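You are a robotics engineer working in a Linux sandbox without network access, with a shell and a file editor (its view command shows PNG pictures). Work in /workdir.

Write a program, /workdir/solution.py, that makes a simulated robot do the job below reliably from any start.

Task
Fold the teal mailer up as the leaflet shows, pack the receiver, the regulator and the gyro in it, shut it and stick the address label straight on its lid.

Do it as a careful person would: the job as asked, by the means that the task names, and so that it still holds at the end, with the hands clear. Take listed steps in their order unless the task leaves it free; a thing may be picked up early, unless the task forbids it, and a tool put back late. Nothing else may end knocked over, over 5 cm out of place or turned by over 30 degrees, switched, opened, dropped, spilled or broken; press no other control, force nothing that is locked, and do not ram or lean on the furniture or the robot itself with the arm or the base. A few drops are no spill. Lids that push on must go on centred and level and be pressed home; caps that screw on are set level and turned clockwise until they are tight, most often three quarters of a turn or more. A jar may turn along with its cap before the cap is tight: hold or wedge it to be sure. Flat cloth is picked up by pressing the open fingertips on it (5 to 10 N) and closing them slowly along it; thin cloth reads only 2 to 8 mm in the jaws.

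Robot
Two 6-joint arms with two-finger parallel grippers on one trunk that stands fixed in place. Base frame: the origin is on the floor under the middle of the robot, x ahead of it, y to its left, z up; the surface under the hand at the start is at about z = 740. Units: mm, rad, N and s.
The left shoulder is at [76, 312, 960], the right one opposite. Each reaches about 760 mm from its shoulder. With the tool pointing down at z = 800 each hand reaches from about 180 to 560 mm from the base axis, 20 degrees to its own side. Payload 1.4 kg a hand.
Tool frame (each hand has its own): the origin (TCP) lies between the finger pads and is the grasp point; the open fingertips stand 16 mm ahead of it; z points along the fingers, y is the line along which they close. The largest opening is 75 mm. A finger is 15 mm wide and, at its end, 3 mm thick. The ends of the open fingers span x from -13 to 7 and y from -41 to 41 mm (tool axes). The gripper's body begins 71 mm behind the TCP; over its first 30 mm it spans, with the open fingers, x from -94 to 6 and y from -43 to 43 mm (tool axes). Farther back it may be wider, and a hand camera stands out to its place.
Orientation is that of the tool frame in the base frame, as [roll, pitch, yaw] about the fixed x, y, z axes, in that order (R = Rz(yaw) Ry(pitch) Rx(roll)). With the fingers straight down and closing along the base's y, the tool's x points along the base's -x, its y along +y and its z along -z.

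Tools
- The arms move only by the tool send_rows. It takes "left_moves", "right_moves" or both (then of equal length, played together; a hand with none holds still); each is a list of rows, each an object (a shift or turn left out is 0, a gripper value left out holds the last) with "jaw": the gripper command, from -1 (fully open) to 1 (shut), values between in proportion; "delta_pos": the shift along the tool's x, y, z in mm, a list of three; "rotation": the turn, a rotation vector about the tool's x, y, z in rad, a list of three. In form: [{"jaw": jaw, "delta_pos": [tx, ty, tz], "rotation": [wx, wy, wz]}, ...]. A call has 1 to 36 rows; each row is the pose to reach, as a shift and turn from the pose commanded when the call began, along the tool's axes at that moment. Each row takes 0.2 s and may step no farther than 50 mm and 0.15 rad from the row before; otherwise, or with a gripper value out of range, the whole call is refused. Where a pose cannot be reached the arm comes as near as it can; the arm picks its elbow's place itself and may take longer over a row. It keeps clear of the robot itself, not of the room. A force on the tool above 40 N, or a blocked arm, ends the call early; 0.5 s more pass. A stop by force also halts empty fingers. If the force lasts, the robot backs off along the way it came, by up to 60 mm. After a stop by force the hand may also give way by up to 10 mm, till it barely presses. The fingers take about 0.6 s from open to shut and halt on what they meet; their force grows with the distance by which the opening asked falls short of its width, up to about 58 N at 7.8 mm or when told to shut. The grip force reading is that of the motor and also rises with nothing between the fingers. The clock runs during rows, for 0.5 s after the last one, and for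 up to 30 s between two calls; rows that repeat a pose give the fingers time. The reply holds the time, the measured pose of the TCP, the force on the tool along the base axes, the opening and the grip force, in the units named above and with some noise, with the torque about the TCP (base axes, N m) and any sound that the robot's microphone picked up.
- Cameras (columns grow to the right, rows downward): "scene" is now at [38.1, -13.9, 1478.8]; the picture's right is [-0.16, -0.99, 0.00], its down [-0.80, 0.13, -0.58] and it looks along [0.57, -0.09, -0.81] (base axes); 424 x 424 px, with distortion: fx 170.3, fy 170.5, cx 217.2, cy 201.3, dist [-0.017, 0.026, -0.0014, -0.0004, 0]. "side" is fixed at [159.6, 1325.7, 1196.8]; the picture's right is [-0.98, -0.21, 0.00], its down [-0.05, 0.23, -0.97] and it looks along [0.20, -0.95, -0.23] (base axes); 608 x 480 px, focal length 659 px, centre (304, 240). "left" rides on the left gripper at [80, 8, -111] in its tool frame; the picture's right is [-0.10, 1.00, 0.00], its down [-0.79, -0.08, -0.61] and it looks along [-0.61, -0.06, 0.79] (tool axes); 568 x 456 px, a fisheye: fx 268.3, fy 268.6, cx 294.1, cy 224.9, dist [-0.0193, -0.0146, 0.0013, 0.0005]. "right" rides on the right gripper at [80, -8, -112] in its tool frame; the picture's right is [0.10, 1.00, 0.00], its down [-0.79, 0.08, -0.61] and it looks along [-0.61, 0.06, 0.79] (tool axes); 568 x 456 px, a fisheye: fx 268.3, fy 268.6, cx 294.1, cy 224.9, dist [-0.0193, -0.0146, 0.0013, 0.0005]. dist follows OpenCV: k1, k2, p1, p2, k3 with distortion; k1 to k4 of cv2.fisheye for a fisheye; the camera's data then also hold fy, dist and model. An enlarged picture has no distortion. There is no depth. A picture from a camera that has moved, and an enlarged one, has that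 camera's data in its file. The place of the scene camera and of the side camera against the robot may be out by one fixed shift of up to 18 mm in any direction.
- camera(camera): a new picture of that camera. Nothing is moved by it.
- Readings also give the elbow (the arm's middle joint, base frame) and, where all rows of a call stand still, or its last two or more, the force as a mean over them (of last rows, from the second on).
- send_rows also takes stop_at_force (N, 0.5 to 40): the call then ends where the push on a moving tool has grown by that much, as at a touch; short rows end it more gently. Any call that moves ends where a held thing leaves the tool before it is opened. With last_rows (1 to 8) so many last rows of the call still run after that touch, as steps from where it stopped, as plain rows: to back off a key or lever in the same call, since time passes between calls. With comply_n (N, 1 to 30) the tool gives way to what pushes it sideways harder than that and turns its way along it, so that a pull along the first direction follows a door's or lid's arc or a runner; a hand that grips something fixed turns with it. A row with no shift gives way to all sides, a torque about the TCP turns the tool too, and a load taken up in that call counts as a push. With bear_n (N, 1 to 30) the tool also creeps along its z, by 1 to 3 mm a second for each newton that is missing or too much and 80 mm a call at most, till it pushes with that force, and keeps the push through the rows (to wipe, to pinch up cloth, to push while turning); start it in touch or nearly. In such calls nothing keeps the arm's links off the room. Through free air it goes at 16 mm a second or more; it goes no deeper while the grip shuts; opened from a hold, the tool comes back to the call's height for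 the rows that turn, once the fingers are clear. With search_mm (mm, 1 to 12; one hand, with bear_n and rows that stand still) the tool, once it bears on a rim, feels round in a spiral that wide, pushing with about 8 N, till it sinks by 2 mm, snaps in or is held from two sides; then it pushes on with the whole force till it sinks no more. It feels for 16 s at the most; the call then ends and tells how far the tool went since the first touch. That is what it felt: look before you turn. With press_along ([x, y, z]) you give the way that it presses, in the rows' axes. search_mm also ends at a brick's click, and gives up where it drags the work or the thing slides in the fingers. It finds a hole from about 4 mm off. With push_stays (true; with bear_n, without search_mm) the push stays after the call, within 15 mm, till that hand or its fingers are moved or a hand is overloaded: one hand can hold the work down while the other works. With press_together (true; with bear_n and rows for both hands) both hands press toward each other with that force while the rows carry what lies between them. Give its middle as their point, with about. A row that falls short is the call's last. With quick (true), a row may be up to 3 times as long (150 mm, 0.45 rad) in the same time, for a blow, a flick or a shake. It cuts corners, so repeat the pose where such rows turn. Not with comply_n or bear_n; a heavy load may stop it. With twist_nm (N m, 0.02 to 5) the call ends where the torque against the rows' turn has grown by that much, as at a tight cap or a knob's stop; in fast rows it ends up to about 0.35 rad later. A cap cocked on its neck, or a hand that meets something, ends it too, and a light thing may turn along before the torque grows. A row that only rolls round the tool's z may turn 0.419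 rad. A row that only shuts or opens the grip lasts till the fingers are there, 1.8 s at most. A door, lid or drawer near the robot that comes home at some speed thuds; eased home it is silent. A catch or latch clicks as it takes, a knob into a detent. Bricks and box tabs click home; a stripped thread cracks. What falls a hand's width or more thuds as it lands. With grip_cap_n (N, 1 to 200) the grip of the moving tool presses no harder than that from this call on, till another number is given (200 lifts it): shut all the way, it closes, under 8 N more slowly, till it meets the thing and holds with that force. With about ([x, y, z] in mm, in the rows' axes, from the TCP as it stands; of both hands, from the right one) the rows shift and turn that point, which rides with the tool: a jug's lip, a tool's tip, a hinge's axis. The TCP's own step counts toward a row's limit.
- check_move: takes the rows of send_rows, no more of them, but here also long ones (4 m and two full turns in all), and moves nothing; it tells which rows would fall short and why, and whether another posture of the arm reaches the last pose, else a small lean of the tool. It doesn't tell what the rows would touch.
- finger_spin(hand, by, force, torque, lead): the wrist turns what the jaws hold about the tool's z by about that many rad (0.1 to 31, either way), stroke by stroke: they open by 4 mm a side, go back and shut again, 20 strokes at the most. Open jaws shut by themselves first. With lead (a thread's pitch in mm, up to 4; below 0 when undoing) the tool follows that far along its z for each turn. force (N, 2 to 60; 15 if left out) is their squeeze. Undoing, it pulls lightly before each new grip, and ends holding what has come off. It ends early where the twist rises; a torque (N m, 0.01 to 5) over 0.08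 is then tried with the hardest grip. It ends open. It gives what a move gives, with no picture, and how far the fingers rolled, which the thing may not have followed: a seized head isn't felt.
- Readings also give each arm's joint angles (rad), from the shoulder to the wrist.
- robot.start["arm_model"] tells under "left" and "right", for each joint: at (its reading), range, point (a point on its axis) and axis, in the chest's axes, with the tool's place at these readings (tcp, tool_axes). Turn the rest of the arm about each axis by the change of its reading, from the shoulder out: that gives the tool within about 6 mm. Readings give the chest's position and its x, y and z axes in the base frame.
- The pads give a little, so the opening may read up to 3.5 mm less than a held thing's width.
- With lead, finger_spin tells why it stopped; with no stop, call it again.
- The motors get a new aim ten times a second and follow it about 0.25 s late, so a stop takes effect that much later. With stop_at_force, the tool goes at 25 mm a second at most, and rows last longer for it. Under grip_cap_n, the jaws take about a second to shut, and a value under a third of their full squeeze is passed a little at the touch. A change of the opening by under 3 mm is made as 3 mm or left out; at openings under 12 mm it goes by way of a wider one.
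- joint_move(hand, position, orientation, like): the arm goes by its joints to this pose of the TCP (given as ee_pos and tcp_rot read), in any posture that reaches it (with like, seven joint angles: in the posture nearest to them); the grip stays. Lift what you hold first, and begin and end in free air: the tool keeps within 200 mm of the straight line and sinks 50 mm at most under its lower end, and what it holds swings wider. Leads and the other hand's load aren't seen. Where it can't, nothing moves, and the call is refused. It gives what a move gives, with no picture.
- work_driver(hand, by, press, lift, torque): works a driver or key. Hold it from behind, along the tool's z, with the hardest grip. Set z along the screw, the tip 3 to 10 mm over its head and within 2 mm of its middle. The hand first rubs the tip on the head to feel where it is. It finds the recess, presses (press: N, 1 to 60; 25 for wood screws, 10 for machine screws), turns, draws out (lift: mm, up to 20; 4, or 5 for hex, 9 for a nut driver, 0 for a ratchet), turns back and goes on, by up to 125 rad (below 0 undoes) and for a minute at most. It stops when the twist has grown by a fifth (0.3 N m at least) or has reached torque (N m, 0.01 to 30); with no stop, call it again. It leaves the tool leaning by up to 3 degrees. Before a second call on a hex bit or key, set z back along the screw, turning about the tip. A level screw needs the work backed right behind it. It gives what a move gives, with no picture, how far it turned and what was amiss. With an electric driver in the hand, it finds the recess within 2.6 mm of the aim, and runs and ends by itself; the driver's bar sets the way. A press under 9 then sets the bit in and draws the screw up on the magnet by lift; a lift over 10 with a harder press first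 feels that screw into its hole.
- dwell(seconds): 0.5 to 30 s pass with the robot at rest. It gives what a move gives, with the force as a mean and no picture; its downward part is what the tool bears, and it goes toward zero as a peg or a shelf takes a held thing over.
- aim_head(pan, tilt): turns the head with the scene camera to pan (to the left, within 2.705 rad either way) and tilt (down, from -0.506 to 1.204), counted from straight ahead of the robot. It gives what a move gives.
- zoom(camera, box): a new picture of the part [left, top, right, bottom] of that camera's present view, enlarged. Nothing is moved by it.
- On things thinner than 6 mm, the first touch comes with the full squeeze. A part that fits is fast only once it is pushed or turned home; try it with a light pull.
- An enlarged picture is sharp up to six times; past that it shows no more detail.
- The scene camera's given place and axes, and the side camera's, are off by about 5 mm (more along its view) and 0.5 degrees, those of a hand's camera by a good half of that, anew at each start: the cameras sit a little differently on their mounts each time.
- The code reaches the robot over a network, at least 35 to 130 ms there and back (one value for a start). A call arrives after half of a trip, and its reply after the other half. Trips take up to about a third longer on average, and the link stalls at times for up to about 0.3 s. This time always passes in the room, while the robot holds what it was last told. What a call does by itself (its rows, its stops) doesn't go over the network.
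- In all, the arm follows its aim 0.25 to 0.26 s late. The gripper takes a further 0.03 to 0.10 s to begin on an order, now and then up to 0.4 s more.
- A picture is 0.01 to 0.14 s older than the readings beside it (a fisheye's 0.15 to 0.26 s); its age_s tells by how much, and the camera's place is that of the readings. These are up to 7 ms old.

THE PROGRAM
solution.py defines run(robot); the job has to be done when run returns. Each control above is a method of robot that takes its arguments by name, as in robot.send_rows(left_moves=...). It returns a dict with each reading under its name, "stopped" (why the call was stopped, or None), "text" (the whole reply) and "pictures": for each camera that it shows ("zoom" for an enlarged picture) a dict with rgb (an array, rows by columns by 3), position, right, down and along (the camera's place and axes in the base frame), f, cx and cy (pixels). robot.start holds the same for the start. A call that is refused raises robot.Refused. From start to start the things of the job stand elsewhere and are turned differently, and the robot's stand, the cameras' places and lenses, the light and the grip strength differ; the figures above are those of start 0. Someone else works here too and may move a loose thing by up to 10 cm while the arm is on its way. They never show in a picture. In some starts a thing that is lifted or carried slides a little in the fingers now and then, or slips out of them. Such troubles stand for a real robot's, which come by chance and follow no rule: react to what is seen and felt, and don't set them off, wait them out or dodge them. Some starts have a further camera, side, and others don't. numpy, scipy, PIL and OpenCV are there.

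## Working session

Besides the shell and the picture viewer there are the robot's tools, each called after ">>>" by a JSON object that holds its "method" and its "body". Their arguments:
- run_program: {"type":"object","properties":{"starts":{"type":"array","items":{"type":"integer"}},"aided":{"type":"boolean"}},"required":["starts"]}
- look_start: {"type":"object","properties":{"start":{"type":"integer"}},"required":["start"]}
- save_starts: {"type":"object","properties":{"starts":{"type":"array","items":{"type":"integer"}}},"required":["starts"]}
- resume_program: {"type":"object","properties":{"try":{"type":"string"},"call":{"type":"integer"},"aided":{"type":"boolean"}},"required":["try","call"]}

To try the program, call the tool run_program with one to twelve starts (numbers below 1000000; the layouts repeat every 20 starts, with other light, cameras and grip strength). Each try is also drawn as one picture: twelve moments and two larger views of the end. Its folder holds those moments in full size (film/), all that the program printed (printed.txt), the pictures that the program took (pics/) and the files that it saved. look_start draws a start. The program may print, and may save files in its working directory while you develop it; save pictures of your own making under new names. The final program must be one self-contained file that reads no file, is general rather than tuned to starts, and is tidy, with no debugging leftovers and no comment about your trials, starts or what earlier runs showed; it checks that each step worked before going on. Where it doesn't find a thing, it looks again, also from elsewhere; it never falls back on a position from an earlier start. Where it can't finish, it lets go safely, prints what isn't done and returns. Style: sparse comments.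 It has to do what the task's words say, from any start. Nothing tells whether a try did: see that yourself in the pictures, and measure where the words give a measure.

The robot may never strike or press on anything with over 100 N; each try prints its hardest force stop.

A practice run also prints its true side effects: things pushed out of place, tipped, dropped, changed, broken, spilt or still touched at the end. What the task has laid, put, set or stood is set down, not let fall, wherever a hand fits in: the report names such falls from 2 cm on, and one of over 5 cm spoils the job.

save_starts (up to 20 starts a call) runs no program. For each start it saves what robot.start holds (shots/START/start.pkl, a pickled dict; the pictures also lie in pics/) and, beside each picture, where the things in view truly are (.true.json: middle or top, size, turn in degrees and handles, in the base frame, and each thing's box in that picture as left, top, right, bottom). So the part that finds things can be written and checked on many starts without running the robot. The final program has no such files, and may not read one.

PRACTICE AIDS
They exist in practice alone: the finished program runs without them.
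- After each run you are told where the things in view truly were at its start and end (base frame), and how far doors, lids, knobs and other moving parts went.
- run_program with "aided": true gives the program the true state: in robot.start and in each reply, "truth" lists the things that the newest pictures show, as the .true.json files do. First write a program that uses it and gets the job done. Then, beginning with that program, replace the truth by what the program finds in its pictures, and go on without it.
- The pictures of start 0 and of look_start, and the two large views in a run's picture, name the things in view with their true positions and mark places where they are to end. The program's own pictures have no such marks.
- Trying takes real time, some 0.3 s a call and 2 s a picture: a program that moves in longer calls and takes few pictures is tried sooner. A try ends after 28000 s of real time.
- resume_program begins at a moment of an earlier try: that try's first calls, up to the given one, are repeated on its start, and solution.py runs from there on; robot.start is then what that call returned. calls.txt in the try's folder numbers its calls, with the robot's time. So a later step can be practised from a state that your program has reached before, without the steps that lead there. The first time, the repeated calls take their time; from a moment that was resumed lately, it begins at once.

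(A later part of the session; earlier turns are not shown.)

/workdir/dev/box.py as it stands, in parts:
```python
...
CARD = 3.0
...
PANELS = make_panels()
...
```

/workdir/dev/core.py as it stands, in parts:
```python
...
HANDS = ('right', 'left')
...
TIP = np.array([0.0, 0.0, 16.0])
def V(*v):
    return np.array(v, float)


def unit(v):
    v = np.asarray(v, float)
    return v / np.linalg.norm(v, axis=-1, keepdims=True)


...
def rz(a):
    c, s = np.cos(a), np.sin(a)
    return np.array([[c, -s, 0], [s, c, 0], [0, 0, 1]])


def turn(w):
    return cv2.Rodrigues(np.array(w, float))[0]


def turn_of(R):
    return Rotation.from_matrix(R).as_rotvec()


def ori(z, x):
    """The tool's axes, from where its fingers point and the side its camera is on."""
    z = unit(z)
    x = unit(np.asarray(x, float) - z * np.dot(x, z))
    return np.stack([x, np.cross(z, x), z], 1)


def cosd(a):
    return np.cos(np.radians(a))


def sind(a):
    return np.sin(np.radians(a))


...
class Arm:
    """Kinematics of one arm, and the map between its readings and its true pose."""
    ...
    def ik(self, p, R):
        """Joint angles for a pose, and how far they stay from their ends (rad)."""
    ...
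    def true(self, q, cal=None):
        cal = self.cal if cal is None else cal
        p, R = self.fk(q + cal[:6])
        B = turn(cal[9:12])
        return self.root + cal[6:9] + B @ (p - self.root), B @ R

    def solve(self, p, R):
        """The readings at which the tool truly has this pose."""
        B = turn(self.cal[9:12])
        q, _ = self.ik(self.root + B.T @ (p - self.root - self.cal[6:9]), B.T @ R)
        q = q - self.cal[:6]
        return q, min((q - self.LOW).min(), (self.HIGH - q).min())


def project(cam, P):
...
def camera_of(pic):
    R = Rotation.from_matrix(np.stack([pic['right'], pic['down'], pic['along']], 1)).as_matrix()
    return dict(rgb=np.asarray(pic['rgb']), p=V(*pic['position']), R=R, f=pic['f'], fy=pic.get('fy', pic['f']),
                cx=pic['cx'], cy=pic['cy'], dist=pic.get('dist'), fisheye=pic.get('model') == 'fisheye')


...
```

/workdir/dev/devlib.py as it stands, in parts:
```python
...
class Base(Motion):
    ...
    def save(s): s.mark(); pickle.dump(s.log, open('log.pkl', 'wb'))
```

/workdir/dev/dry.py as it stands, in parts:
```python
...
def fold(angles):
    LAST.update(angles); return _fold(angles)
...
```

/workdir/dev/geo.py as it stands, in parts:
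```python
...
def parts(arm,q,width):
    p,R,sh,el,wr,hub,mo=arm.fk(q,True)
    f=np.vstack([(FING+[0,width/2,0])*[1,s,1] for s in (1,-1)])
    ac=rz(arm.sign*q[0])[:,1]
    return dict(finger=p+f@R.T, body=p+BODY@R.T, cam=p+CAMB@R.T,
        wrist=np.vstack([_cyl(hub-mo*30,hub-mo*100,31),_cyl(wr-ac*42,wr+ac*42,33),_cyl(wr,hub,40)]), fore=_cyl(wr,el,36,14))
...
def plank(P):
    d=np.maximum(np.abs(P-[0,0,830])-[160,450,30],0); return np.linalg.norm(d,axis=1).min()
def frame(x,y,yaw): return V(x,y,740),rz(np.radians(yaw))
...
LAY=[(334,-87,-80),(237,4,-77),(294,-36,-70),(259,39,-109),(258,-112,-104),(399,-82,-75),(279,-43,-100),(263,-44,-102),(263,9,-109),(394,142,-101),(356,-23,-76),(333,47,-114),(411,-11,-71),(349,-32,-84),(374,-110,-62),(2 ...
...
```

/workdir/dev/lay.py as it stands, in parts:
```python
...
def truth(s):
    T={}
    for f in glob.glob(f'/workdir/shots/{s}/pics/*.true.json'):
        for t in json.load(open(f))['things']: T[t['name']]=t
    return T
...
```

View /workdir/pics/a.png

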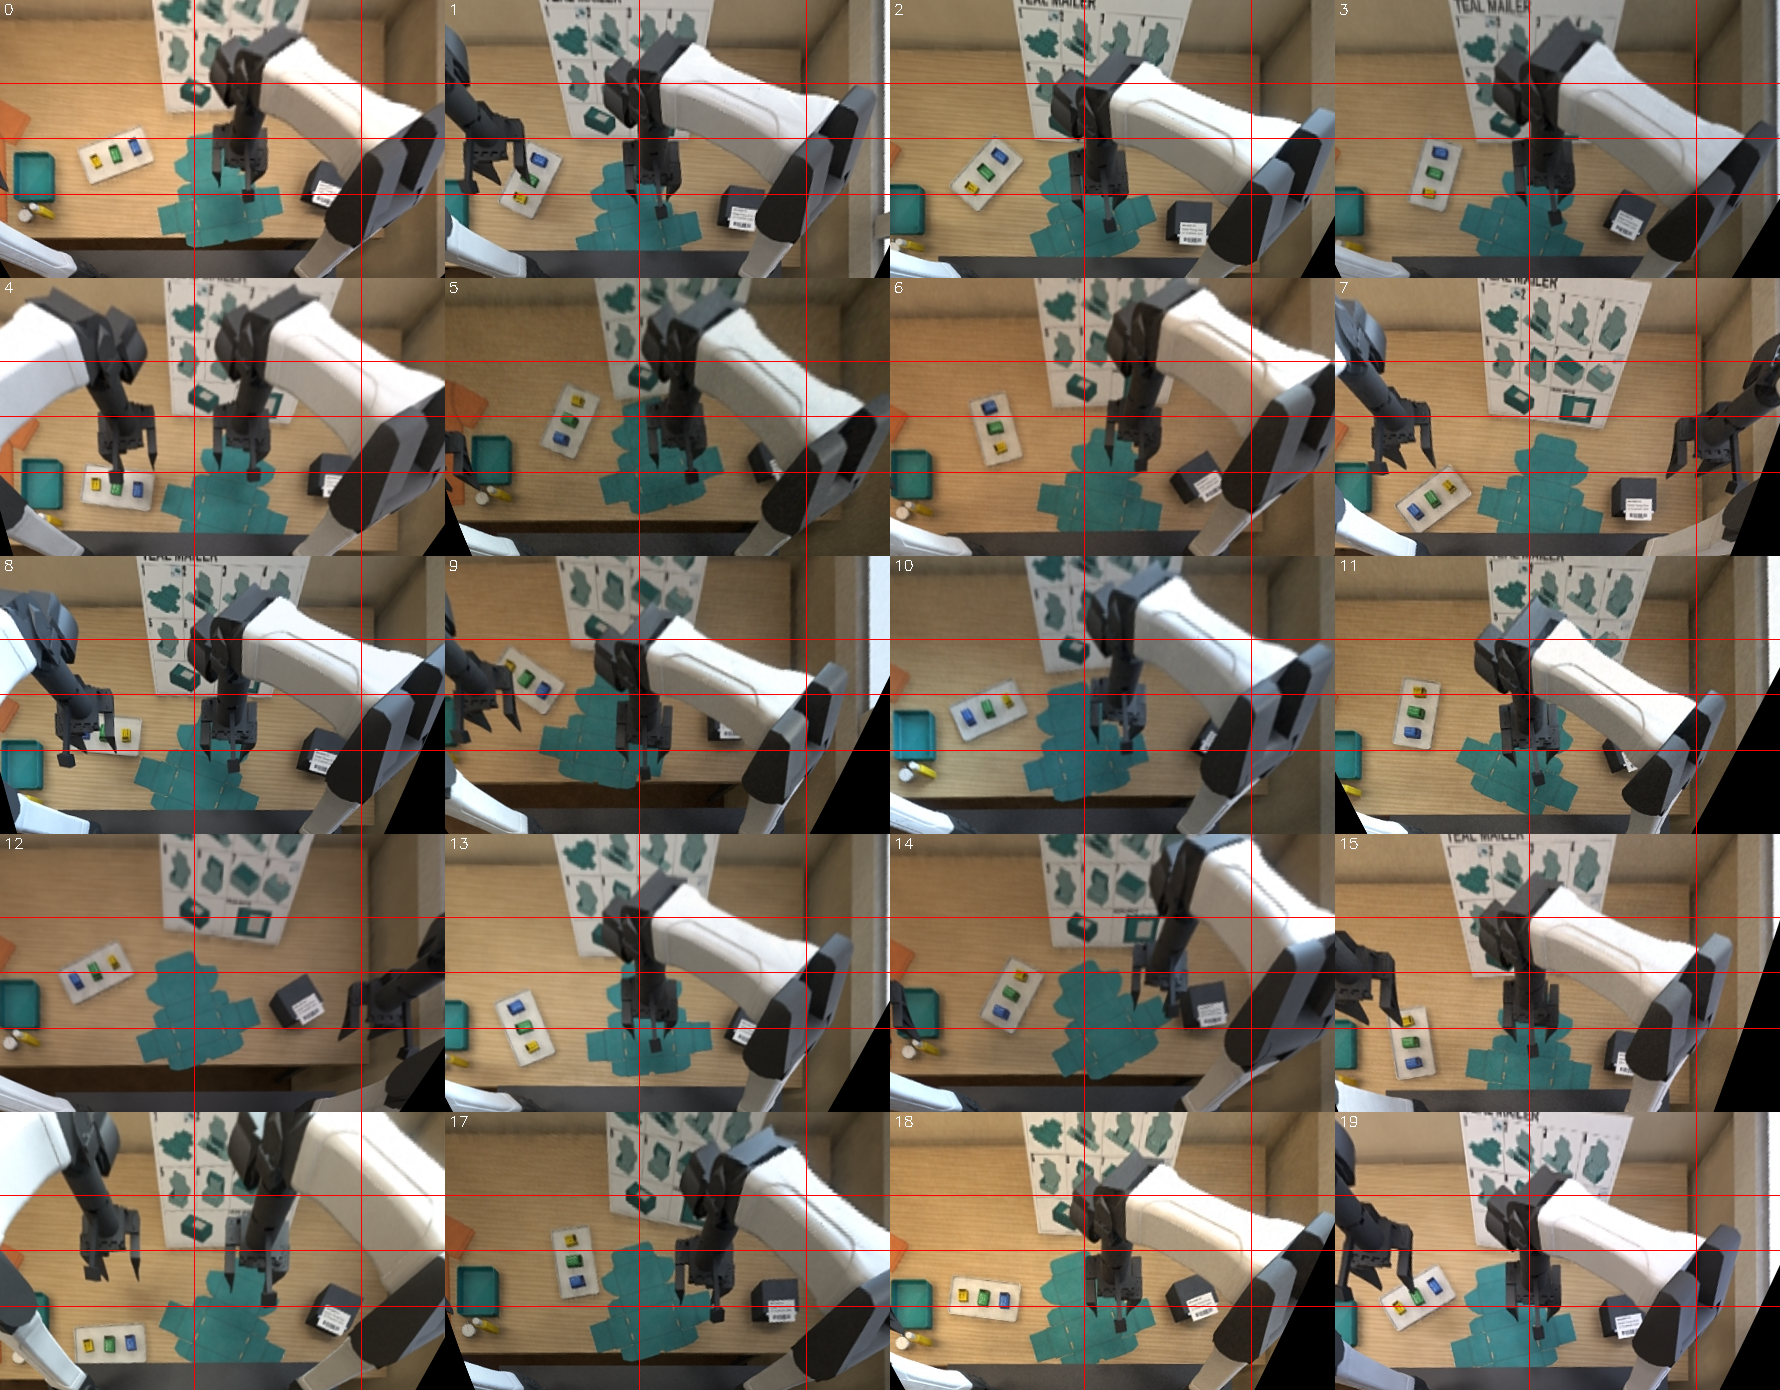

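```bash
cd /workdir/dev; cat > t18.py <<'E'
from lay import *
import pickle
def ray(c,u):
    o=least_squares(lambda d:project(c,c['p']+c['R']@V(d[0],d[1],1))-u,[0,0]); return unit(c['R']@V(*o.x,1))
for s in (7,12):
    st=pickle.load(open(f'/workdir/shots/{s}/start.pkl','rb')); c=camera_of(st['pictures']['scene'])
    hsv=cv2.cvtColor(c['rgb'],cv2.COLOR_RGB2HSV); m=((hsv[...,1]<75)&(hsv[...,2]>90)).astype(np.uint8)
    n,l,stt,ce=cv2.connectedComponentsWithStats(m); k=min((i for i in range(1,n) if stt[i,4]>500),key=lambda i:np.hypot(*(ce[i]-project(c,V(750,-50,800)))))
    h=cv2.convexHull(np.argwhere(l==k)[:,::-1].astype(np.int32)); q=cv2.approxPolyDP(h,5,True)[:,0]+.5; print(q.tolist())
    q=q[np.argsort(q[:,1])]; top=sorted(q[:2].tolist()); bot=sorted(q[2:].tolist()); U=np.array(bot+top)
    def P(x): R=rz(x[2]); return np.array([V(x[0],x[1],742)+R@V(t*x[4]*np.sin(x[5]),sg*x[3]/2,t*x[4]*np.cos(x[5])) for t in (0,1) for sg in (1,-1)])
    o=least_squares(lambda x:(project(c,P(x))-U).ravel(),[600,0,0,400,300,.5]); print(s,o.x.round(2),np.degrees(o.x[5]),o.fun.round(1))
E
python3 t18.py
```

```text
[[407.5, 0.5], [278.5, 153.5], [189.5, 141.5], [187.5, 63.5], [220.5, 3.5]]Traceback (most recent call last):
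  File "/workdir/dev/t18.py", line 12, in <module>
    o=least_squares(lambda x:(project(c,P(x))-U).ravel(),[600,0,0,400,300,.5]); print(s,o.x.round(2),np.degrees(o.x[5]),o.fun.round(1))
    return func(*args, **kwargs)
    vector_fun = VectorFunction(
        fun_wrapped,
    ...<6 lines>...
        workers=workers
    )
    self._update_fun()
    ~~~~~~~~~~~~~~~~^^
    self.f = self.fun_wrapped(xp_copy(self.x))
             ~~~~~~~~~~~~~~~~^^^^^^^^^^^^^^^^^
    return np.atleast_1d(self.fun(x))
                         ~~~~~~~~^^^
    return self.f(x, *self.args, **self.kwargs)
           ~~~~~~^^^^^^^^^^^^^^^^^^^^^^^^^^^^^^
  File "/workdir/dev/t18.py", line 12, in <lambda>
    o=least_squares(lambda x:(project(c,P(x))-U).ravel(),[600,0,0,400,300,.5]); print(s,o.x.round(2),np.degrees(o.x[5]),o.fun.round(1))
                              ~~~~~~~~~~~~~~~^~
ValueError: operands could not be broadcast together with shapes (4,2) (5,2) 
```

```bash
cd /workdir; python3 - <<'E'
from PIL import Image
a=Image.open('shots/7/pics/000_scene.png').convert('RGB').crop((150,30,320,200)).resize((680,680),Image.LANCZOS)
b=Image.open('shots/7/pics/000_side.png').convert('RGB')
o=Image.new('RGB',(680+b.size[0],680)); o.paste(a,(0,0)); o.paste(b,(680,0)); o.save('pics/a.png')
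E
```

```text
(no output)
```

View /workdir/pics/a.png

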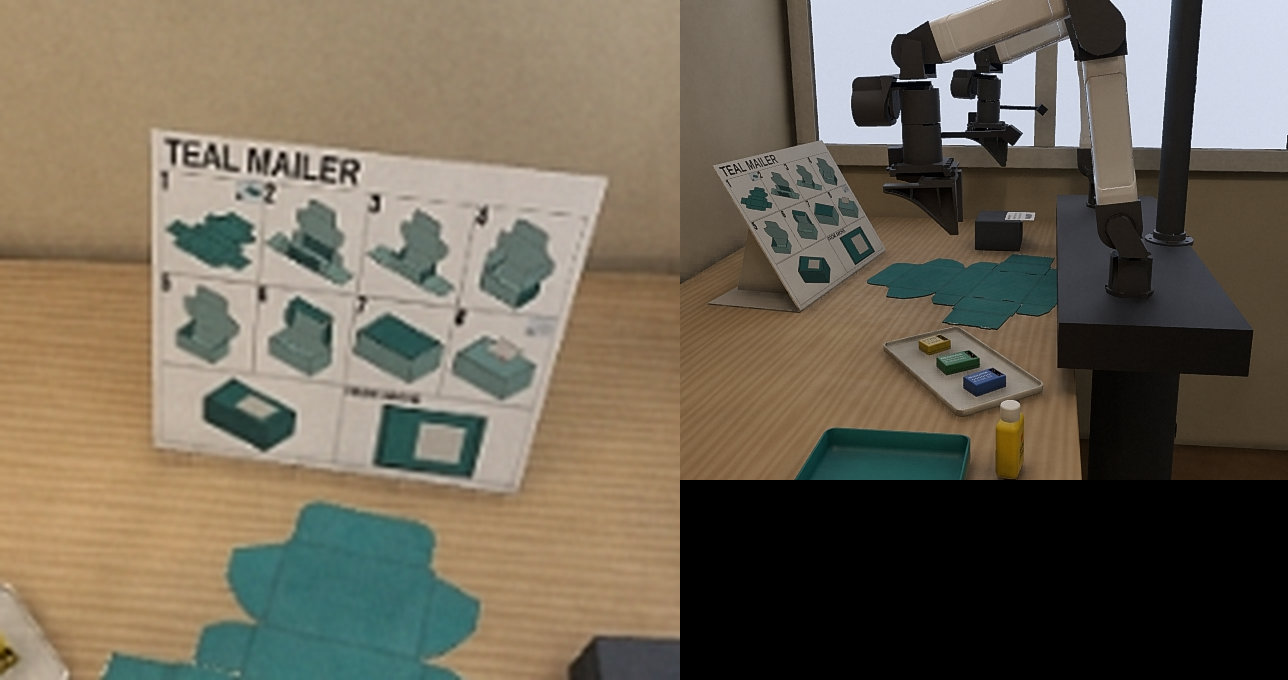

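```bash
cd /workdir/dev; cat > t19.py <<'E'
from lay import *
import pickle
np.set_printoptions(precision=2,suppress=True,linewidth=200)
D={}
for s in range(20):
    st=pickle.load(open(f'/workdir/shots/{s}/start.pkl','rb'))
    for cam in ('scene','left','right'):
        c=camera_of(st['pictures'][cam]); T={t['name']:t for t in json.load(open(f'/workdir/shots/{s}/pics/000_{cam}.true.json'))['things']}
        f=cv2.GaussianBlur(c['rgb'].astype(np.float32),(0,0),.6)+4; L=np.log(f); C=np.stack([L[...,0]-L[...,1],L[...,2]-L[...,1],L[...,1]],-1)
        X,Y=np.meshgrid(np.arange(250,700,5.),np.arange(-450,500,5.)); u=project(c,np.stack([X,Y,0*X+740],-1).reshape(-1,3)).astype(int); u=u[(u>=0).all(1)&(u<f.shape[1::-1]).all(1)]
        v=C[u[:,1],u[:,0]]; w=v[(v[:,0]-v[:,1]>.45)&(v[:,2]>3.6)]; wood=np.median(w,0); D.setdefault(('wood',cam),[]).append(wood); D.setdefault(('wood sd',cam),[]).append(1.48*np.median(abs(w-wood),0))
        t=v[v[:,0]<-.4]
        if len(t)>50: D.setdefault(('teal',cam),[]).append(np.median(t,0)-wood*[0,0,1]); D.setdefault(('teal-w',cam),[]).append(np.median(t,0)-wood)
        for n,test in (('receiver',lambda v:(v[:,0]<-.3)&(v[:,1]<-.3)),('regulator',lambda v:v[:,1]>.2),('gyro',lambda v:v[:,1]<-1),('address label',lambda v:(v[:,2]>wood[2])&(abs(v[:,1])<.3)),('sunscreen',lambda v:v[:,1]<-1)):
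            if n in T and 'box' in T[n]:
                l,tp,r,b=T[n]['box']; v=C[max(tp,0):b,max(l,0):r].reshape(-1,3); v=v[test(v)]
                if len(v)>15: D.setdefault((n,cam),[]).append(np.median(v,0)-wood*[0,0,1]); D.setdefault((n+'-w',cam),[]).append(np.median(v,0)-wood)
for k in sorted(D): v=np.array(D[k]); print(k,len(v),np.median(v,0),v.min(0),v.max(0))
print([ (round(pickle.load(open(f'/workdir/shots/{s}/start.pkl','rb'))['pictures']['scene']['f'])) for s in range(20)])
print([ pickle.load(open(f'/workdir/shots/{s}/start.pkl','rb'))['pictures']['scene']['rgb'].shape[:2] for s in range(20)])
print([ tuple(int(v) for v in pickle.load(open(f'/workdir/shots/{s}/start.pkl','rb'))['pictures']['scene']['position']) for s in range(20)])
print([ tuple(pickle.load(open(f'/workdir/shots/{s}/start.pkl','rb'))['head pan, tilt']) for s in range(20)])
E
python3 t19.py; cat ../runs/077*/pics/226_zoom.json
```

```text
('address label', 'left') 5 [ 0.01 -0.    0.28] [-0.01 -0.01  0.24] [0.02 0.01 0.39]
('address label', 'right') 20 [ 0.   -0.    0.37] [-0.03 -0.06  0.24] [0.08 0.03 0.46]
('address label', 'scene') 20 [-0.    0.    0.31] [-0.04 -0.04  0.17] [0.05 0.06 0.37]
('address label-w', 'left') 5 [-0.19  0.33  0.28] [-0.2   0.31  0.24] [-0.17  0.34  0.39]
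('address label-w', 'right') 20 [-0.18  0.33  0.37] [-0.2   0.3   0.24] [-0.11  1.1   0.46]
('address label-w', 'scene') 20 [-0.19  0.34  0.31] [-0.22  0.29  0.17] [-0.13  0.75  0.37]
('gyro', 'left') 13 [ 0.16 -1.46 -0.01] [ 0.06 -1.81 -1.15] [ 0.23 -1.05  0.12]
('gyro', 'right') 17 [ 0.17 -1.37 -0.01] [ 0.09 -1.56 -0.25] [ 0.29 -1.13  0.06]
('gyro', 'scene') 17 [ 0.18 -1.31 -0.03] [ 0.14 -1.61 -0.21] [ 0.26 -1.22  0.07]
('gyro-w', 'left') 13 [-0.01 -1.15 -0.01] [-0.06 -1.47 -1.15] [ 0.01 -0.7   0.12]
('gyro-w', 'right') 17 [-0.01 -1.02 -0.01] [-0.04 -1.17 -0.25] [ 0.01 -0.13  0.06]
('gyro-w', 'scene') 17 [-0.01 -0.98 -0.03] [-0.03 -1.28 -0.21] [ 0.02 -0.9   0.07]
('receiver', 'left') 13 [-0.48 -0.44 -0.16] [-0.58 -0.56 -0.64] [-0.39 -0.35 -0.01]
('receiver', 'right') 19 [-0.48 -0.47 -0.24] [-0.58 -0.6  -0.62] [-0.38 -0.37 -0.09]
('receiver', 'scene') 20 [-0.45 -0.46 -0.13] [-0.62 -0.54 -0.22] [-0.38 -0.35  0.01]
('receiver-w', 'left') 13 [-0.68 -0.14 -0.16] [-0.75 -0.21 -0.64] [-0.55  0.   -0.01]
('receiver-w', 'right') 19 [-0.66 -0.14 -0.24] [-0.72 -0.18 -0.62] [-0.62  0.72 -0.09]
('receiver-w', 'scene') 20 [-0.65 -0.12 -0.13] [-0.72 -0.18 -0.22] [-0.6   0.35  0.01]
('regulator', 'left') 16 [-0.27  0.37 -0.45] [-0.33  0.27 -1.05] [-0.11  0.44  0.37]
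('regulator', 'right') 19 [-0.26  0.39 -0.58] [-0.37  0.31 -0.93] [-0.15  0.46 -0.37]
('regulator', 'scene') 20 [-0.25  0.36 -0.44] [-0.31  0.31 -0.8 ] [-0.19  0.44 -0.19]
('regulator-w', 'left') 16 [-0.47  0.71 -0.45] [-0.5   0.59 -1.05] [-0.33  0.74  0.37]
('regulator-w', 'right') 19 [-0.44  0.73 -0.58] [-0.5   0.66 -0.93] [-0.37  1.55 -0.37]
('regulator-w', 'scene') 20 [-0.45  0.7  -0.44] [-0.49  0.64 -0.8 ] [-0.36  1.14 -0.19]
('sunscreen', 'left') 12 [ 0.23 -1.33 -0.24] [ 0.15 -1.49 -0.57] [ 0.3  -1.15  0.82]
('sunscreen', 'right') 4 [ 0.18 -1.41 -0.09] [ 0.06 -1.51 -0.48] [ 0.3  -1.15  0.3 ]
('sunscreen', 'scene') 12 [ 0.2  -1.42 -0.25] [ 0.04 -1.54 -0.36] [ 0.28 -1.22  0.38]
('sunscreen-w', 'left') 12 [ 0.05 -1.01 -0.24] [-0.   -1.14 -0.57] [ 0.08 -0.83  0.82]
('sunscreen-w', 'right') 4 [-0.02 -1.09 -0.09] [-0.1  -1.13 -0.48] [ 0.08 -0.85  0.3 ]
('sunscreen-w', 'scene') 12 [ 0.01 -1.09 -0.25] [-0.09 -1.2  -0.36] [ 0.06 -0.52  0.38]
('teal', 'left') 20 [-0.64 -0.01 -0.22] [-0.75 -0.06 -0.31] [-0.57  0.08  1.  ]
('teal', 'right') 20 [-0.65 -0.01 -0.21] [-0.74 -0.08 -0.28] [-0.57  0.07 -0.15]
('teal', 'scene') 20 [-0.63 -0.01 -0.25] [-0.7  -0.09 -0.35] [-0.57  0.06 -0.19]
('teal-w', 'left') 20 [-0.83  0.32 -0.22] [-0.88  0.24 -0.31] [-0.79  0.43  1.  ]
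('teal-w', 'right') 20 [-0.83  0.31 -0.21] [-0.85  0.29 -0.28] [-0.81  1.16 -0.15]
('teal-w', 'scene') 20 [-0.83  0.32 -0.25] [-0.84  0.29 -0.35] [-0.79  0.76 -0.19]
('wood', 'left') 20 [ 0.19 -0.33  5.03] [ 0.12 -0.36  3.79] [ 0.22 -0.3   5.29]
('wood', 'right') 20 [ 0.19 -0.34  4.93] [ 0.08 -1.09  4.62] [ 0.28 -0.29  5.22]
('wood', 'scene') 20 [ 0.19 -0.33  4.95] [ 0.09 -0.7   4.67] [ 0.26 -0.27  5.15]
('wood sd', 'left') 20 [0.01 0.03 0.08] [0.01 0.01 0.03] [0.06 0.07 0.23]
('wood sd', 'right') 20 [0.01 0.03 0.08] [0.01 0.01 0.04] [0.03 0.27 0.31]
('wood sd', 'scene') 20 [0.01 0.03 0.06] [0.   0.01 0.03] [0.04 0.37 0.18]
[170, 169, 193, 199, 198, 174, 184, 195, 224, 208, 170, 232, 183, 205, 169, 218, 197, 184, 220, 193]
[(424, 424), (424, 424), (424, 424), (424, 424), (424, 424), (424, 424), (424, 424), (424, 424), (424, 424), (424, 424), (424, 424), (424, 424), (424, 424), (424, 424), (424, 424), (424, 424), (424, 424), (424, 424), (424, 424), (424, 424)]
[(38, -13, 1478), (17, -1, 1460), (23, -5, 1464), (30, -5, 1470), (24, -13, 1465), (34, -24, 1477), (16, -12, 1460), (19, 1, 1461), (19, -5, 1461), (36, 3, 1476), (26, -13, 1467), (37, -1, 1476), (36, -2, 1475), (32, -2, 1471), (23, -18, 1466), (19, 0, 1460), (19, -8, 1461), (33, -22, 1476), (33, 0, 1472), (30, 3, 1470)]
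[(-0.164, 0.949), (-0.019, 1.201), (-0.086, 1.14), (-0.073, 1.059), (-0.19, 1.117), (-0.295, 0.972), (-0.204, 1.201), (0.023, 1.176), (-0.089, 1.185), (0.045, 0.979), (-0.188, 1.087), (-0.023, 0.976), (-0.035, 0.986), (-0.03, 1.033), (-0.265, 1.112), (-0.002, 1.187), (-0.134, 1.182), (-0.278, 0.983), (0.01, 1.023), (0.04, 1.054)]
{"position": [33.5, 0.8, 1472.9], "right": [0.0104, -0.9999, 0.0], "down": [-0.8531, -0.0089, -0.5217], "along": [0.5217, 0.0054, -0.8531], "f": 1247.7, "cx": 240.2, "cy": 147.9, "age_s": 0.13}
```

```bash
cd /workdir; cat > dev/sight.py <<'E'
# ---------------------------------------------------------------- sight
# A solid is a list of prisms, each two matching rings of points. Tints are log(R/G), log(B/G).

TINTS = {'table': (0.19, -0.33), 'grey': (0, 0), 'teal': (-0.62, 0), 'green': (-0.48, -0.45),
         'blue': (-0.26, 0.38), 'yellow': (0.17, -1.2), 'white': (9, 9)}
INKS = {'teal': (-1, 0.6, 0.4), 'green': (-0.5, 1, -0.5), 'blue': (-0.7, -0.3, 1), 'yellow': (0.5, 0.5, -1), 'white': (0, 0, 0.6)}
KIND = {name: k for k, name in enumerate(TINTS)}
BEHIND = {'teal': ('table',), 'white': ('table', 'teal', 'grey')}


def sort_colours(cam):
    """Gives each pixel one of the kinds, with the table as the measure of cast and brightness."""
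    cam['soft'] = cv2.GaussianBlur(cam['rgb'].astype(np.float32), (0, 0), 0.7)
    level = np.log(cam['soft'] + 4)
    tint = level[..., ::2] - level[..., 1:2]
    wood = (np.linalg.norm(tint - TINTS['table'], axis=-1) < 0.16) & (level[..., 1] > 4)
    light = np.median(level[wood][:, 1]) if wood.sum() > 500 else 5.0
    if wood.sum() > 500:
        tint = tint - np.median(tint[wood], 0) + TINTS['table']
    kinds = np.argmin([((tint - t) ** 2).sum(-1) for t in TINTS.values()], 0)
    kinds[level[..., 1] < light - 1.9] = KIND['grey']
    kinds[(kinds == KIND['grey']) & (level[..., 1] > light - 0.3)] = KIND['white']
    cam['kinds'] = kinds
    return cam


def sample(image, u, order=0, outside=-1):
    return map_coordinates(image, [u[..., 1] - 0.5, u[..., 0] - 0.5], order=order, cval=outside)


def prism(outline, height, step=5):
    corners = np.array(outline, float)
    ring = [a + (b - a) * t for a, b in zip(corners, np.roll(corners, -1, 0))
            for n in [max(int(np.linalg.norm(b - a) / step), 1)] for t in np.r_[0.001, np.arange(0.5, n) / n, 0.999]]
    return np.array([np.c_[ring, [z] * len(ring)] for z in (0, height)])


def block(length, width, height):
    return prism(V((-1, -1), (1, -1), (1, 1), (-1, 1)) * (length / 2, width / 2), height, 3)


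def paint(shape, rings):
    mask = np.zeros(shape, np.uint8)
    for ring in rings:
        cv2.fillPoly(mask, [np.round((np.clip(ring, -2000, 3000) - 0.5) * 16).astype(np.int32)], 1, shift=4)
    return mask


def silhouette(cam, solid):
    """The solid's points on its outline in a picture: their numbers, pixels and outward normals."""
    pixels = [project(cam, p) for p in solid]
    mask = paint(cam['kinds'].shape, [ring for p in pixels for ring in p])
    found, first = [], 0
    for u in pixels:
        along = np.roll(u[0], -1, 0) - np.roll(u[0], 1, 0)
        n = along[:, ::-1] * (1, -1) / (np.linalg.norm(along, axis=1, keepdims=True) + 1e-9)
        n *= np.sign((n * np.linalg.norm(along, axis=1, keepdims=True) * u[0]).sum())
        k = np.arange(len(n))
        ring = (u * n).sum(-1).argmax(0)
        found.append((first + ring * len(n) + k, u[ring, k], n))
        first += 2 * len(n)
    k, u, n = (np.concatenate(c) for c in zip(*found))
    free = (sample(mask, u + 1.6 * n, 0, 1) == 0) & (sample(mask, u + 4 * n, 0, 1) == 0)
    return k[free], u[free], n[free]


def fit(cam, colour, model, spread, reach):
    """Moves model(x) till its outline lies on the edges of that colour, seeking them within reach (pixels).
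    Gives x, its covariance, the number of points that agree and their share among those in sight."""
    spread = np.array(spread, float)
    ink = cam['soft'] @ np.float32(INKS[colour])
    behind = [KIND[k] for k in BEHIND.get(colour, ('table', 'white', 'teal'))]
    points = lambda x: np.vstack([p.reshape(-1, 3) for p in model(x)])
    x = np.zeros(len(spread))
    for r in np.maximum(reach * V(1, 1, 0.8, 0.6, 0.4, 0.25, 0.15, 0.1, 0), 2.5):
        k, u, n = silhouette(cam, model(x))
        s = np.arange(-r - 3, r + 3.01, 0.5)
        line = u[:, None] + s[:, None] * n[:, None]
        kinds, shade = sample(cam['kinds'], line), sample(ink, line, 1)
        fall = (shade[:, 4:-8] - shade[:, 8:-4]) * (kinds[:, :-12] == KIND[colour]) * np.isin(kinds[:, 12:], behind)
        fall = fall * (1 - 0.4 * np.abs(s[6:-6]) / r)
        gap, seen = s[6:-6][fall.argmax(1)], fall.max(1, initial=0) > 4
        J = np.stack([((project(cam, points(x + e)[k]) - u) * n).sum(1) * 100 for e in np.diag(spread / 100)], 1)
        step = np.zeros(len(x))
        for _ in range(6):
            weight = seen / ((r / 3) ** 2 + (gap - J @ step) ** 2)
            A = J.T @ (J * weight[:, None]) + np.eye(len(x))
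            step = np.linalg.solve(A, J.T @ (weight * gap) - x / spread)
        x = x + step * spread
    agree = (seen & (np.abs(gap - J @ step) < 1.6)).sum()
    clash = ((kinds[:, 0] == KIND['table']) | (kinds[:, -1] == KIND[colour])).sum()
    return x, np.linalg.inv(A) * np.outer(spread, spread), agree, agree / (agree + clash + 1e-9)


def search(cam, colour, solid, centre, reach, turns, grain=3.0):
    """The shift and turn about a point that lay a solid best over that colour, within reach (mm)."""
    def shadow(P):
        d = P - cam['p']
        return (cam['p'] + d * (centre[2] - cam['p'][2]) / np.minimum(d[..., 2:], -1) - centre)[..., :2] / grain
    half = int(max(np.linalg.norm(shadow(p), axis=-1).max() for p in solid) + 6)
    wide = half + int(reach / grain)
    grid = np.stack(np.meshgrid(*[np.arange(-wide, wide) + 0.5] * 2, 0), -1)[:, :, 0] * grain + centre
    kinds = sample(cam['kinds'], project(cam, grid))
    against = [KIND[k] for k in BEHIND.get(colour, ('table', 'white', 'teal'))]
    votes = (kinds == KIND[colour]).astype(np.float32) - np.isin(kinds, against)
    best = (-np.inf,)
    for a in np.radians(turns):
        mask = paint((2 * half, 2 * half), [half + ring for p in solid for ring in shadow(centre + (p - centre) @ rz(a).T)])
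        rim = cv2.dilate(mask, np.ones((9, 9), np.uint8)) - mask
        _, score, _, where = cv2.minMaxLoc(cv2.matchTemplate(votes, mask - np.float32(rim), cv2.TM_CCORR))
        best = max(best, (score / (mask.sum() + rim.sum()), *((V(*where) + half - wide) * grain), a))
    return V(*best[1:3], 0), best[3], best[0]


CARDS = {name: prism(panel[3], CARD) for name, panel in PANELS.items()}


def mailer(O, M, angles):
    return [CARDS[name] @ (M @ R).T + (O + M @ t) for name, (R, t) in fold(angles).items()]


E
cat > dev/v1.py <<'E'
import sys,pickle,time,glob; sys.path.insert(0,'/workdir/dev')
from lay import *
exec(open('/workdir/dev/sight.py').read())
np.set_printoptions(precision=1,suppress=True,linewidth=200)
if __name__=='__main__':
  for s in range(20):
    st=pickle.load(open(f'/workdir/shots/{s}/start.pkl','rb')); T=truth(s); m=T['teal mailer']; t0=time.time()
    c=sort_colours(camera_of(st['pictures']['scene'])); O=V(350,0,740); M=rz(-np.pi/2)
    d,a,sc=search(c,'teal',mailer(O,M,{}),O,250,range(-60,61,4),5); O=O+d; M=rz(a)@M
    x,C,n,q=fit(c,'teal',lambda x:mailer(O+V(*x[:2],0),rz(x[2])@M,{}),(15,15,.1),4)
    O=O+V(*x[:2],0); M=rz(x[2])@M; o=f"{s} {sc:.2f} {(O-m['centre'])[:2]} {np.degrees(np.arctan2(M[1,0],M[0,0]))-m['yaw']:.1f} {n} {q:.2f} {time.time()-t0:.1f}s"
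    for h in HANDS:
        c=sort_colours(camera_of(st['pictures'][h])); p=V(*st[h+'_ee_pos']); P=mailer(O,M,{})
        x,C,n,q=fit(c,'teal',lambda x:[p+x[:3]+(r-p)@turn(x[3:]).T for r in P],[12]*3+[.06]*3,34)
        o+=f' | {x[:3]} {np.degrees(x[3:])} {n} {q:.2f} {np.sqrt(np.diag(C))[:3]}'
    print(o)
E
cd dev; python3 v1.py
```

```text
0 0.73 [ 9.9 -5. ] 0.1 290 0.99 0.2s | [-14.1   2.4   4.9] [0.7 2.  1.4] 340 1.00 [0.3 0.7 0.2] | [-5.6 -6.6 -2.4] [-2.1  0.9  0.3] 252 0.99 [1.3 1.4 1.6]
1 0.58 [ 4.5 -0.3] -0.6 193 1.00 0.2s | [-3.7  0.3  0.7] [ 1.2  1.8 -3.4] 278 1.00 [0.4 0.7 0.3] | [-9.1 -0.1  4.8] [-0.1  0.5 -1.2] 282 0.99 [0.6 0.3 1. ]
2 0.64 [-12.2   5.9] -0.7 218 1.00 0.2s | [ 11.6 -11.7   0.2] [ 0.7  3.  -4.1] 349 1.00 [0.3 0.5 0.2] | [10.2 -6.6  1.9] [ 1.8 -0.8 -0.5] 363 1.00 [0.9 0.6 1.2]
3 0.58 [-9.4 -9.7] -0.0 192 0.99 0.2s | [11.   1.3 -0. ] [-1.   1.6 -3.8] 305 0.99 [0.5 1.  0.4] | [15.  -3.5 -5.1] [-1.4  1.8 -0. ] 253 0.98 [1.1 1.4 2. ]
4 0.66 [-5.9  6.2] -1.2 200 1.00 0.2s | [ 4.7 -5.5  2.5] [-0.8 -0.5  0.1] 308 0.97 [0.4 0.7 0.2] | [-0.8 -7.9  2.1] [-0.3 -0.1 -3.4] 318 1.00 [0.5 0.3 0.7]
5 0.65 [-7.8  3.4] 0.3 269 0.91 0.2s | [ 12.4 -12.7  -0.4] [-2.   3.7 -5.1] 351 1.00 [0.4 0.6 0.3] | [5.1 0.3 1.4] [ 2.2 -2.5 -1.4] 357 1.00 [0.8 0.7 1.1]
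6 0.70 [-6.6 -9.8] -0.0 227 0.99 0.2s | [ 7.1 11.6 -0.2] [-0.1 -2.1  4.7] 357 1.00 [0.4 0.5 0.2] | [10.6  5.4 -4.1] [1.6 2.6 0.4] 320 1.00 [1.  0.8 1.7]
7 0.74 [-10.9   7.6] -0.8 269 0.99 0.2s | [15.7 -2.8  2.9] [ 0.4  2.6 -1.9] 274 0.99 [0.6 0.4 0.8] | [  8.6 -14.4   1.4] [ 0.3 -2.5 -2.4] 307 1.00 [0.6 0.3 0.8]
8 0.61 [ -5.1 -14.9] -0.2 190 1.00 0.2s | [-3.7 28.1  2.4] [ 3.5 -3.   2.6] 306 1.00 [0.4 0.6 0.3] | [ 1.5 14.4  0. ] [-1.3  1.1 -1.2] 328 1.00 [0.5 0.3 0.7]
9 0.67 [ 3.6 -6.8] -0.5 244 0.98 0.2s | [1.2 6.1 2.8] [1.  0.3 3.4] 331 1.00 [0.3 0.5 0.6] | [-5.4  2.7  3.4] [-1.1  2.7 -2. ] 324 0.84 [0.5 0.4 0.6]
10 0.80 [ 2.  19.8] 0.5 306 0.99 0.2s | [ -0.7 -16.   -2.5] [-0.7 -0.6  1.3] 359 1.00 [0.4 0.5 0.4] | [  3.2 -23.    3.9] [2.8 1.3 4.9] 389 1.00 [0.8 0.7 1. ]
11 0.59 [-16.7  -0.4] -0.1 268 0.97 0.2s | [15.5 -2.1  2.1] [ 0.9  1.6 -4. ] 344 0.95 [0.4 0.6 0.3] | [17.9 -8.8  0.9] [ 0.2  2.5 -1.2] 299 0.95 [1.3 1.1 1.9]
12 0.85 [-16.3  -1.5] -0.2 372 0.99 0.2s | [15.   5.2 -0.4] [ 0.1  2.1 -1.2] 319 1.00 [0.9 0.5 1.3] | [ 22.5 -12.8   7.2] [-1.2  2.  -1.8] 355 1.00 [0.8 0.8 1.1]
13 0.62 [ 5.5 -1.1] -0.8 318 0.98 0.2s | [-8.9 10.1  4.1] [ 2.4 -1.9 -0.7] 333 1.00 [0.3 0.6 0.3] | [-13.4  -3.7   2.5] [ 1.1 -0.5 -1.2] 375 1.00 [0.9 0.7 1.4]
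14 0.85 [-1.4 13.3] 0.4 354 1.00 0.2s | [  1.  -13.9  -0.6] [-0.2  0.4  2.7] 356 0.99 [0.4 0.5 0.3] | [  1.3 -13.3   0.4] [ 1.9 -0.1 -2.4] 396 0.99 [0.8 0.6 1. ]
15 0.58 [-8.4  7.7] 0.6 187 0.99 0.2s | [ 5.2 -4.1  7.2] [ 1.4 -1.1  1.7] 300 0.98 [0.3 0.7 0.2] | [ 9.5 -9.6  2.1] [ 0.4 -0.5  3. ] 315 1.00 [0.6 0.4 1.2]
16 0.72 [9.8 2.4] -0.2 207 1.00 0.2s | [-8.5 -2.5 -6.8] [0.9 3.8 1. ] 342 0.98 [0.5 0.7 0.3] | [-10.3 -11.4  -1.3] [-0.3 -2.9 -1. ] 328 1.00 [0.5 0.3 0.7]
17 0.84 [-1.9 -6.8] -0.2 335 1.00 0.2s | [2.8 4.7 1.7] [ 0.1  3.4 -0.5] 367 1.00 [0.4 0.5 0.4] | [2.9 2.6 1.1] [ 0.5  2.4 -1.7] 394 1.00 [0.8 0.6 1.1]
18 0.69 [  4.7 -13.3] -0.5 271 0.91 0.2s | [-10.6  18.6   1.7] [ 4.2 -0.4 -0.2] 354 1.00 [0.4 0.5 0.3] | [-11.1  14.5   2.8] [ 3.1  1.1 -4.7] 372 1.00 [0.8 0.5 1.1]
19 0.66 [-6.8  9.8] -0.1 203 0.99 0.2s | [ 6.8 -9.2  1.4] [-0.9 -0.2  0.7] 349 0.99 [0.4 0.5 0.3] | [  9.  -14.2   2. ] [-1.6 -0.   5.3] 346 0.94 [0.6 0.4 0.6]
```

```bash
cd /workdir/dev; cat > v2.py <<'E'
from geo import *
from lay import truth
exec(open('/workdir/dev/sight.py').read())
import itertools
def lean(x, y, heading): return ori((x, y, -1), (cosd(heading), sind(heading), 0))
SQ=rz(-np.pi/2); a=Arm('right')
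occ=paint((456,568),[V((294,195),(195,320),(140,360),(170,456),(420,456),(430,360),(395,320))]); yy,xx=np.mgrid[:456,:568]; occ[np.hypot(xx-294,yy-225)>280]=1
mount=np.stack([V(.1,1,0),V(-.79,.08,-.61),V(-.61,.06,.79)],1)
def seen(p,R,O,M):
    cam=dict(p=p+R@V(80,-8,-112),R=R@mount,f=268,fy=268,cx=294,cy=225,dist=[-.02,-.015,0,0],fisheye=True,kinds=occ)
    k,u,n=silhouette(cam,mailer(O,M,{})); return (sample(occ,u,0,1)==0).sum()
def frame_for(L): return V(np.clip(L[0]+50,340,420),np.clip(L[1],-45,45),740)
C=[]
for x,y,z,lx,ly,h in itertools.product((70,140),(-30,40,100),(45,120,190),(0,-.5,-1,-1.6),(-.15,.2,.6),(-160,-125,-90,-55,-20,15)):
    R=SQ@lean(lx,ly,h); ok=True
    for O in (V(340,45,740),V(340,-45,740),V(420,45,740),V(420,-45,740)):
        q,m=a.ik(O+SQ@V(x,y,z)-R@TIP,R)
        if m<.3 or q[2]<.9: ok=False; break
        P=np.vstack(list(parts(a,q,0).values()))[::3]; Pm=(P-O)@SQ
        if plank(P)<40 or Pm[:,0].min()<30 or Pm[:,2].min()<35 or (Pm[Pm[:,0]>185,2]<115).any() or (Pm[:,1]-.7*Pm[:,2]>170).any(): ok=False; break
    if not ok: continue
    n=min(seen(frame_for(L)+SQ@V(x,y,z)-R@TIP,R,*frame(*L)) for L in [LAY[i] for i in (1,4,9,14,16,19,11)])
    if n>150: C.append((x,y,z,lx,ly,h,n))
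print(len(C))
def J(c,O,cam=True):
    R=SQ@lean(*c[3:6]); q=a.ik(O+SQ@V(*c[:3])-R@TIP,R)[0]
    def f(x):
        p,Q=a.true(q,x); return (p+Q@x[12:15],Q@turn(x[15:])) if cam else (p+Q@TIP,Q)
    p0,Q0=f(np.zeros(18)); o=[]
    for e in np.diag(a.SPREAD*.01): p,Q=f(e); o.append(np.r_[(p-p0)/.8,turn_of(Q@Q0.T)/.003]*100)
    return np.array(o).T
rng=np.random.default_rng(0); W=[]
while len(W)<150:
    c=(rng.uniform(-20,220),rng.uniform(-100,200),rng.uniform(0,130),rng.uniform(-1.5,0),rng.uniform(0,.6),rng.uniform(-120,15)); R=SQ@lean(*c[3:])
    if a.ik(V(400,0,740)+SQ@V(*c[:3])-R@TIP,R)[1]>.2: W.append(J(c,V(400,0,740),False)[:3]*.8)
W=np.vstack(W); WW=W.T@W/150; I=[(lambda j:j.T@j)(J(c,V(380,0,740))) for c in C]
for N in (5,7,9):
    S=[]
    for it in range(3*N):
        if len(S)==N: S.pop(0)
        A=np.eye(18)+sum(I[k] for k in S); S.append(min(range(len(C)),key=lambda k:np.trace(np.linalg.solve(A+I[k],WW))))
    print(N,np.sqrt(np.trace(np.linalg.solve(np.eye(18)+sum(I[k] for k in S),WW))).round(2),[C[k][:6]+(int(C[k][6]),) for k in S])
E
time python3 v2.py
```

```text
400
5 1.18 [(140, 100, 190, -1.6, 0.2, -160, 268), (70, 40, 120, -1.6, 0.6, 15, 204), (140, -30, 45, 0, -0.15, -55, 203), (140, 100, 190, -1.6, 0.2, -20, 205), (140, -30, 190, 0, 0.6, -125, 205)]
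7 1.01 [(140, 100, 45, 0, 0.2, -55, 171), (140, 40, 120, -1.6, 0.6, -90, 206), (140, -30, 45, 0, -0.15, -55, 203), (70, 100, 120, -1, -0.15, 15, 218), (140, -30, 190, 0, 0.6, -125, 205), (140, 100, 190, -1.6, 0.2, -160, 268), (70, 40, 120, -1.6, 0.6, 15, 204)]
9 0.9 [(140, -30, 190, 0, 0.6, -125, 205), (70, 40, 120, -1.6, 0.6, 15, 204), (140, -30, 45, 0, -0.15, -55, 203), (140, 100, 190, -1.6, 0.2, -20, 205), (140, -30, 190, 0, 0.6, -125, 205), (140, 100, 190, -1.6, 0.6, -160, 217), (70, 40, 120, -1.6, 0.6, 15, 204), (140, -30, 45, 0, -0.15, -55, 203), (140, 100, 190, -1.6, 0.2, -160, 268)]
real	0m26.471s
user	0m26.514s
sys	0m0.065s
```

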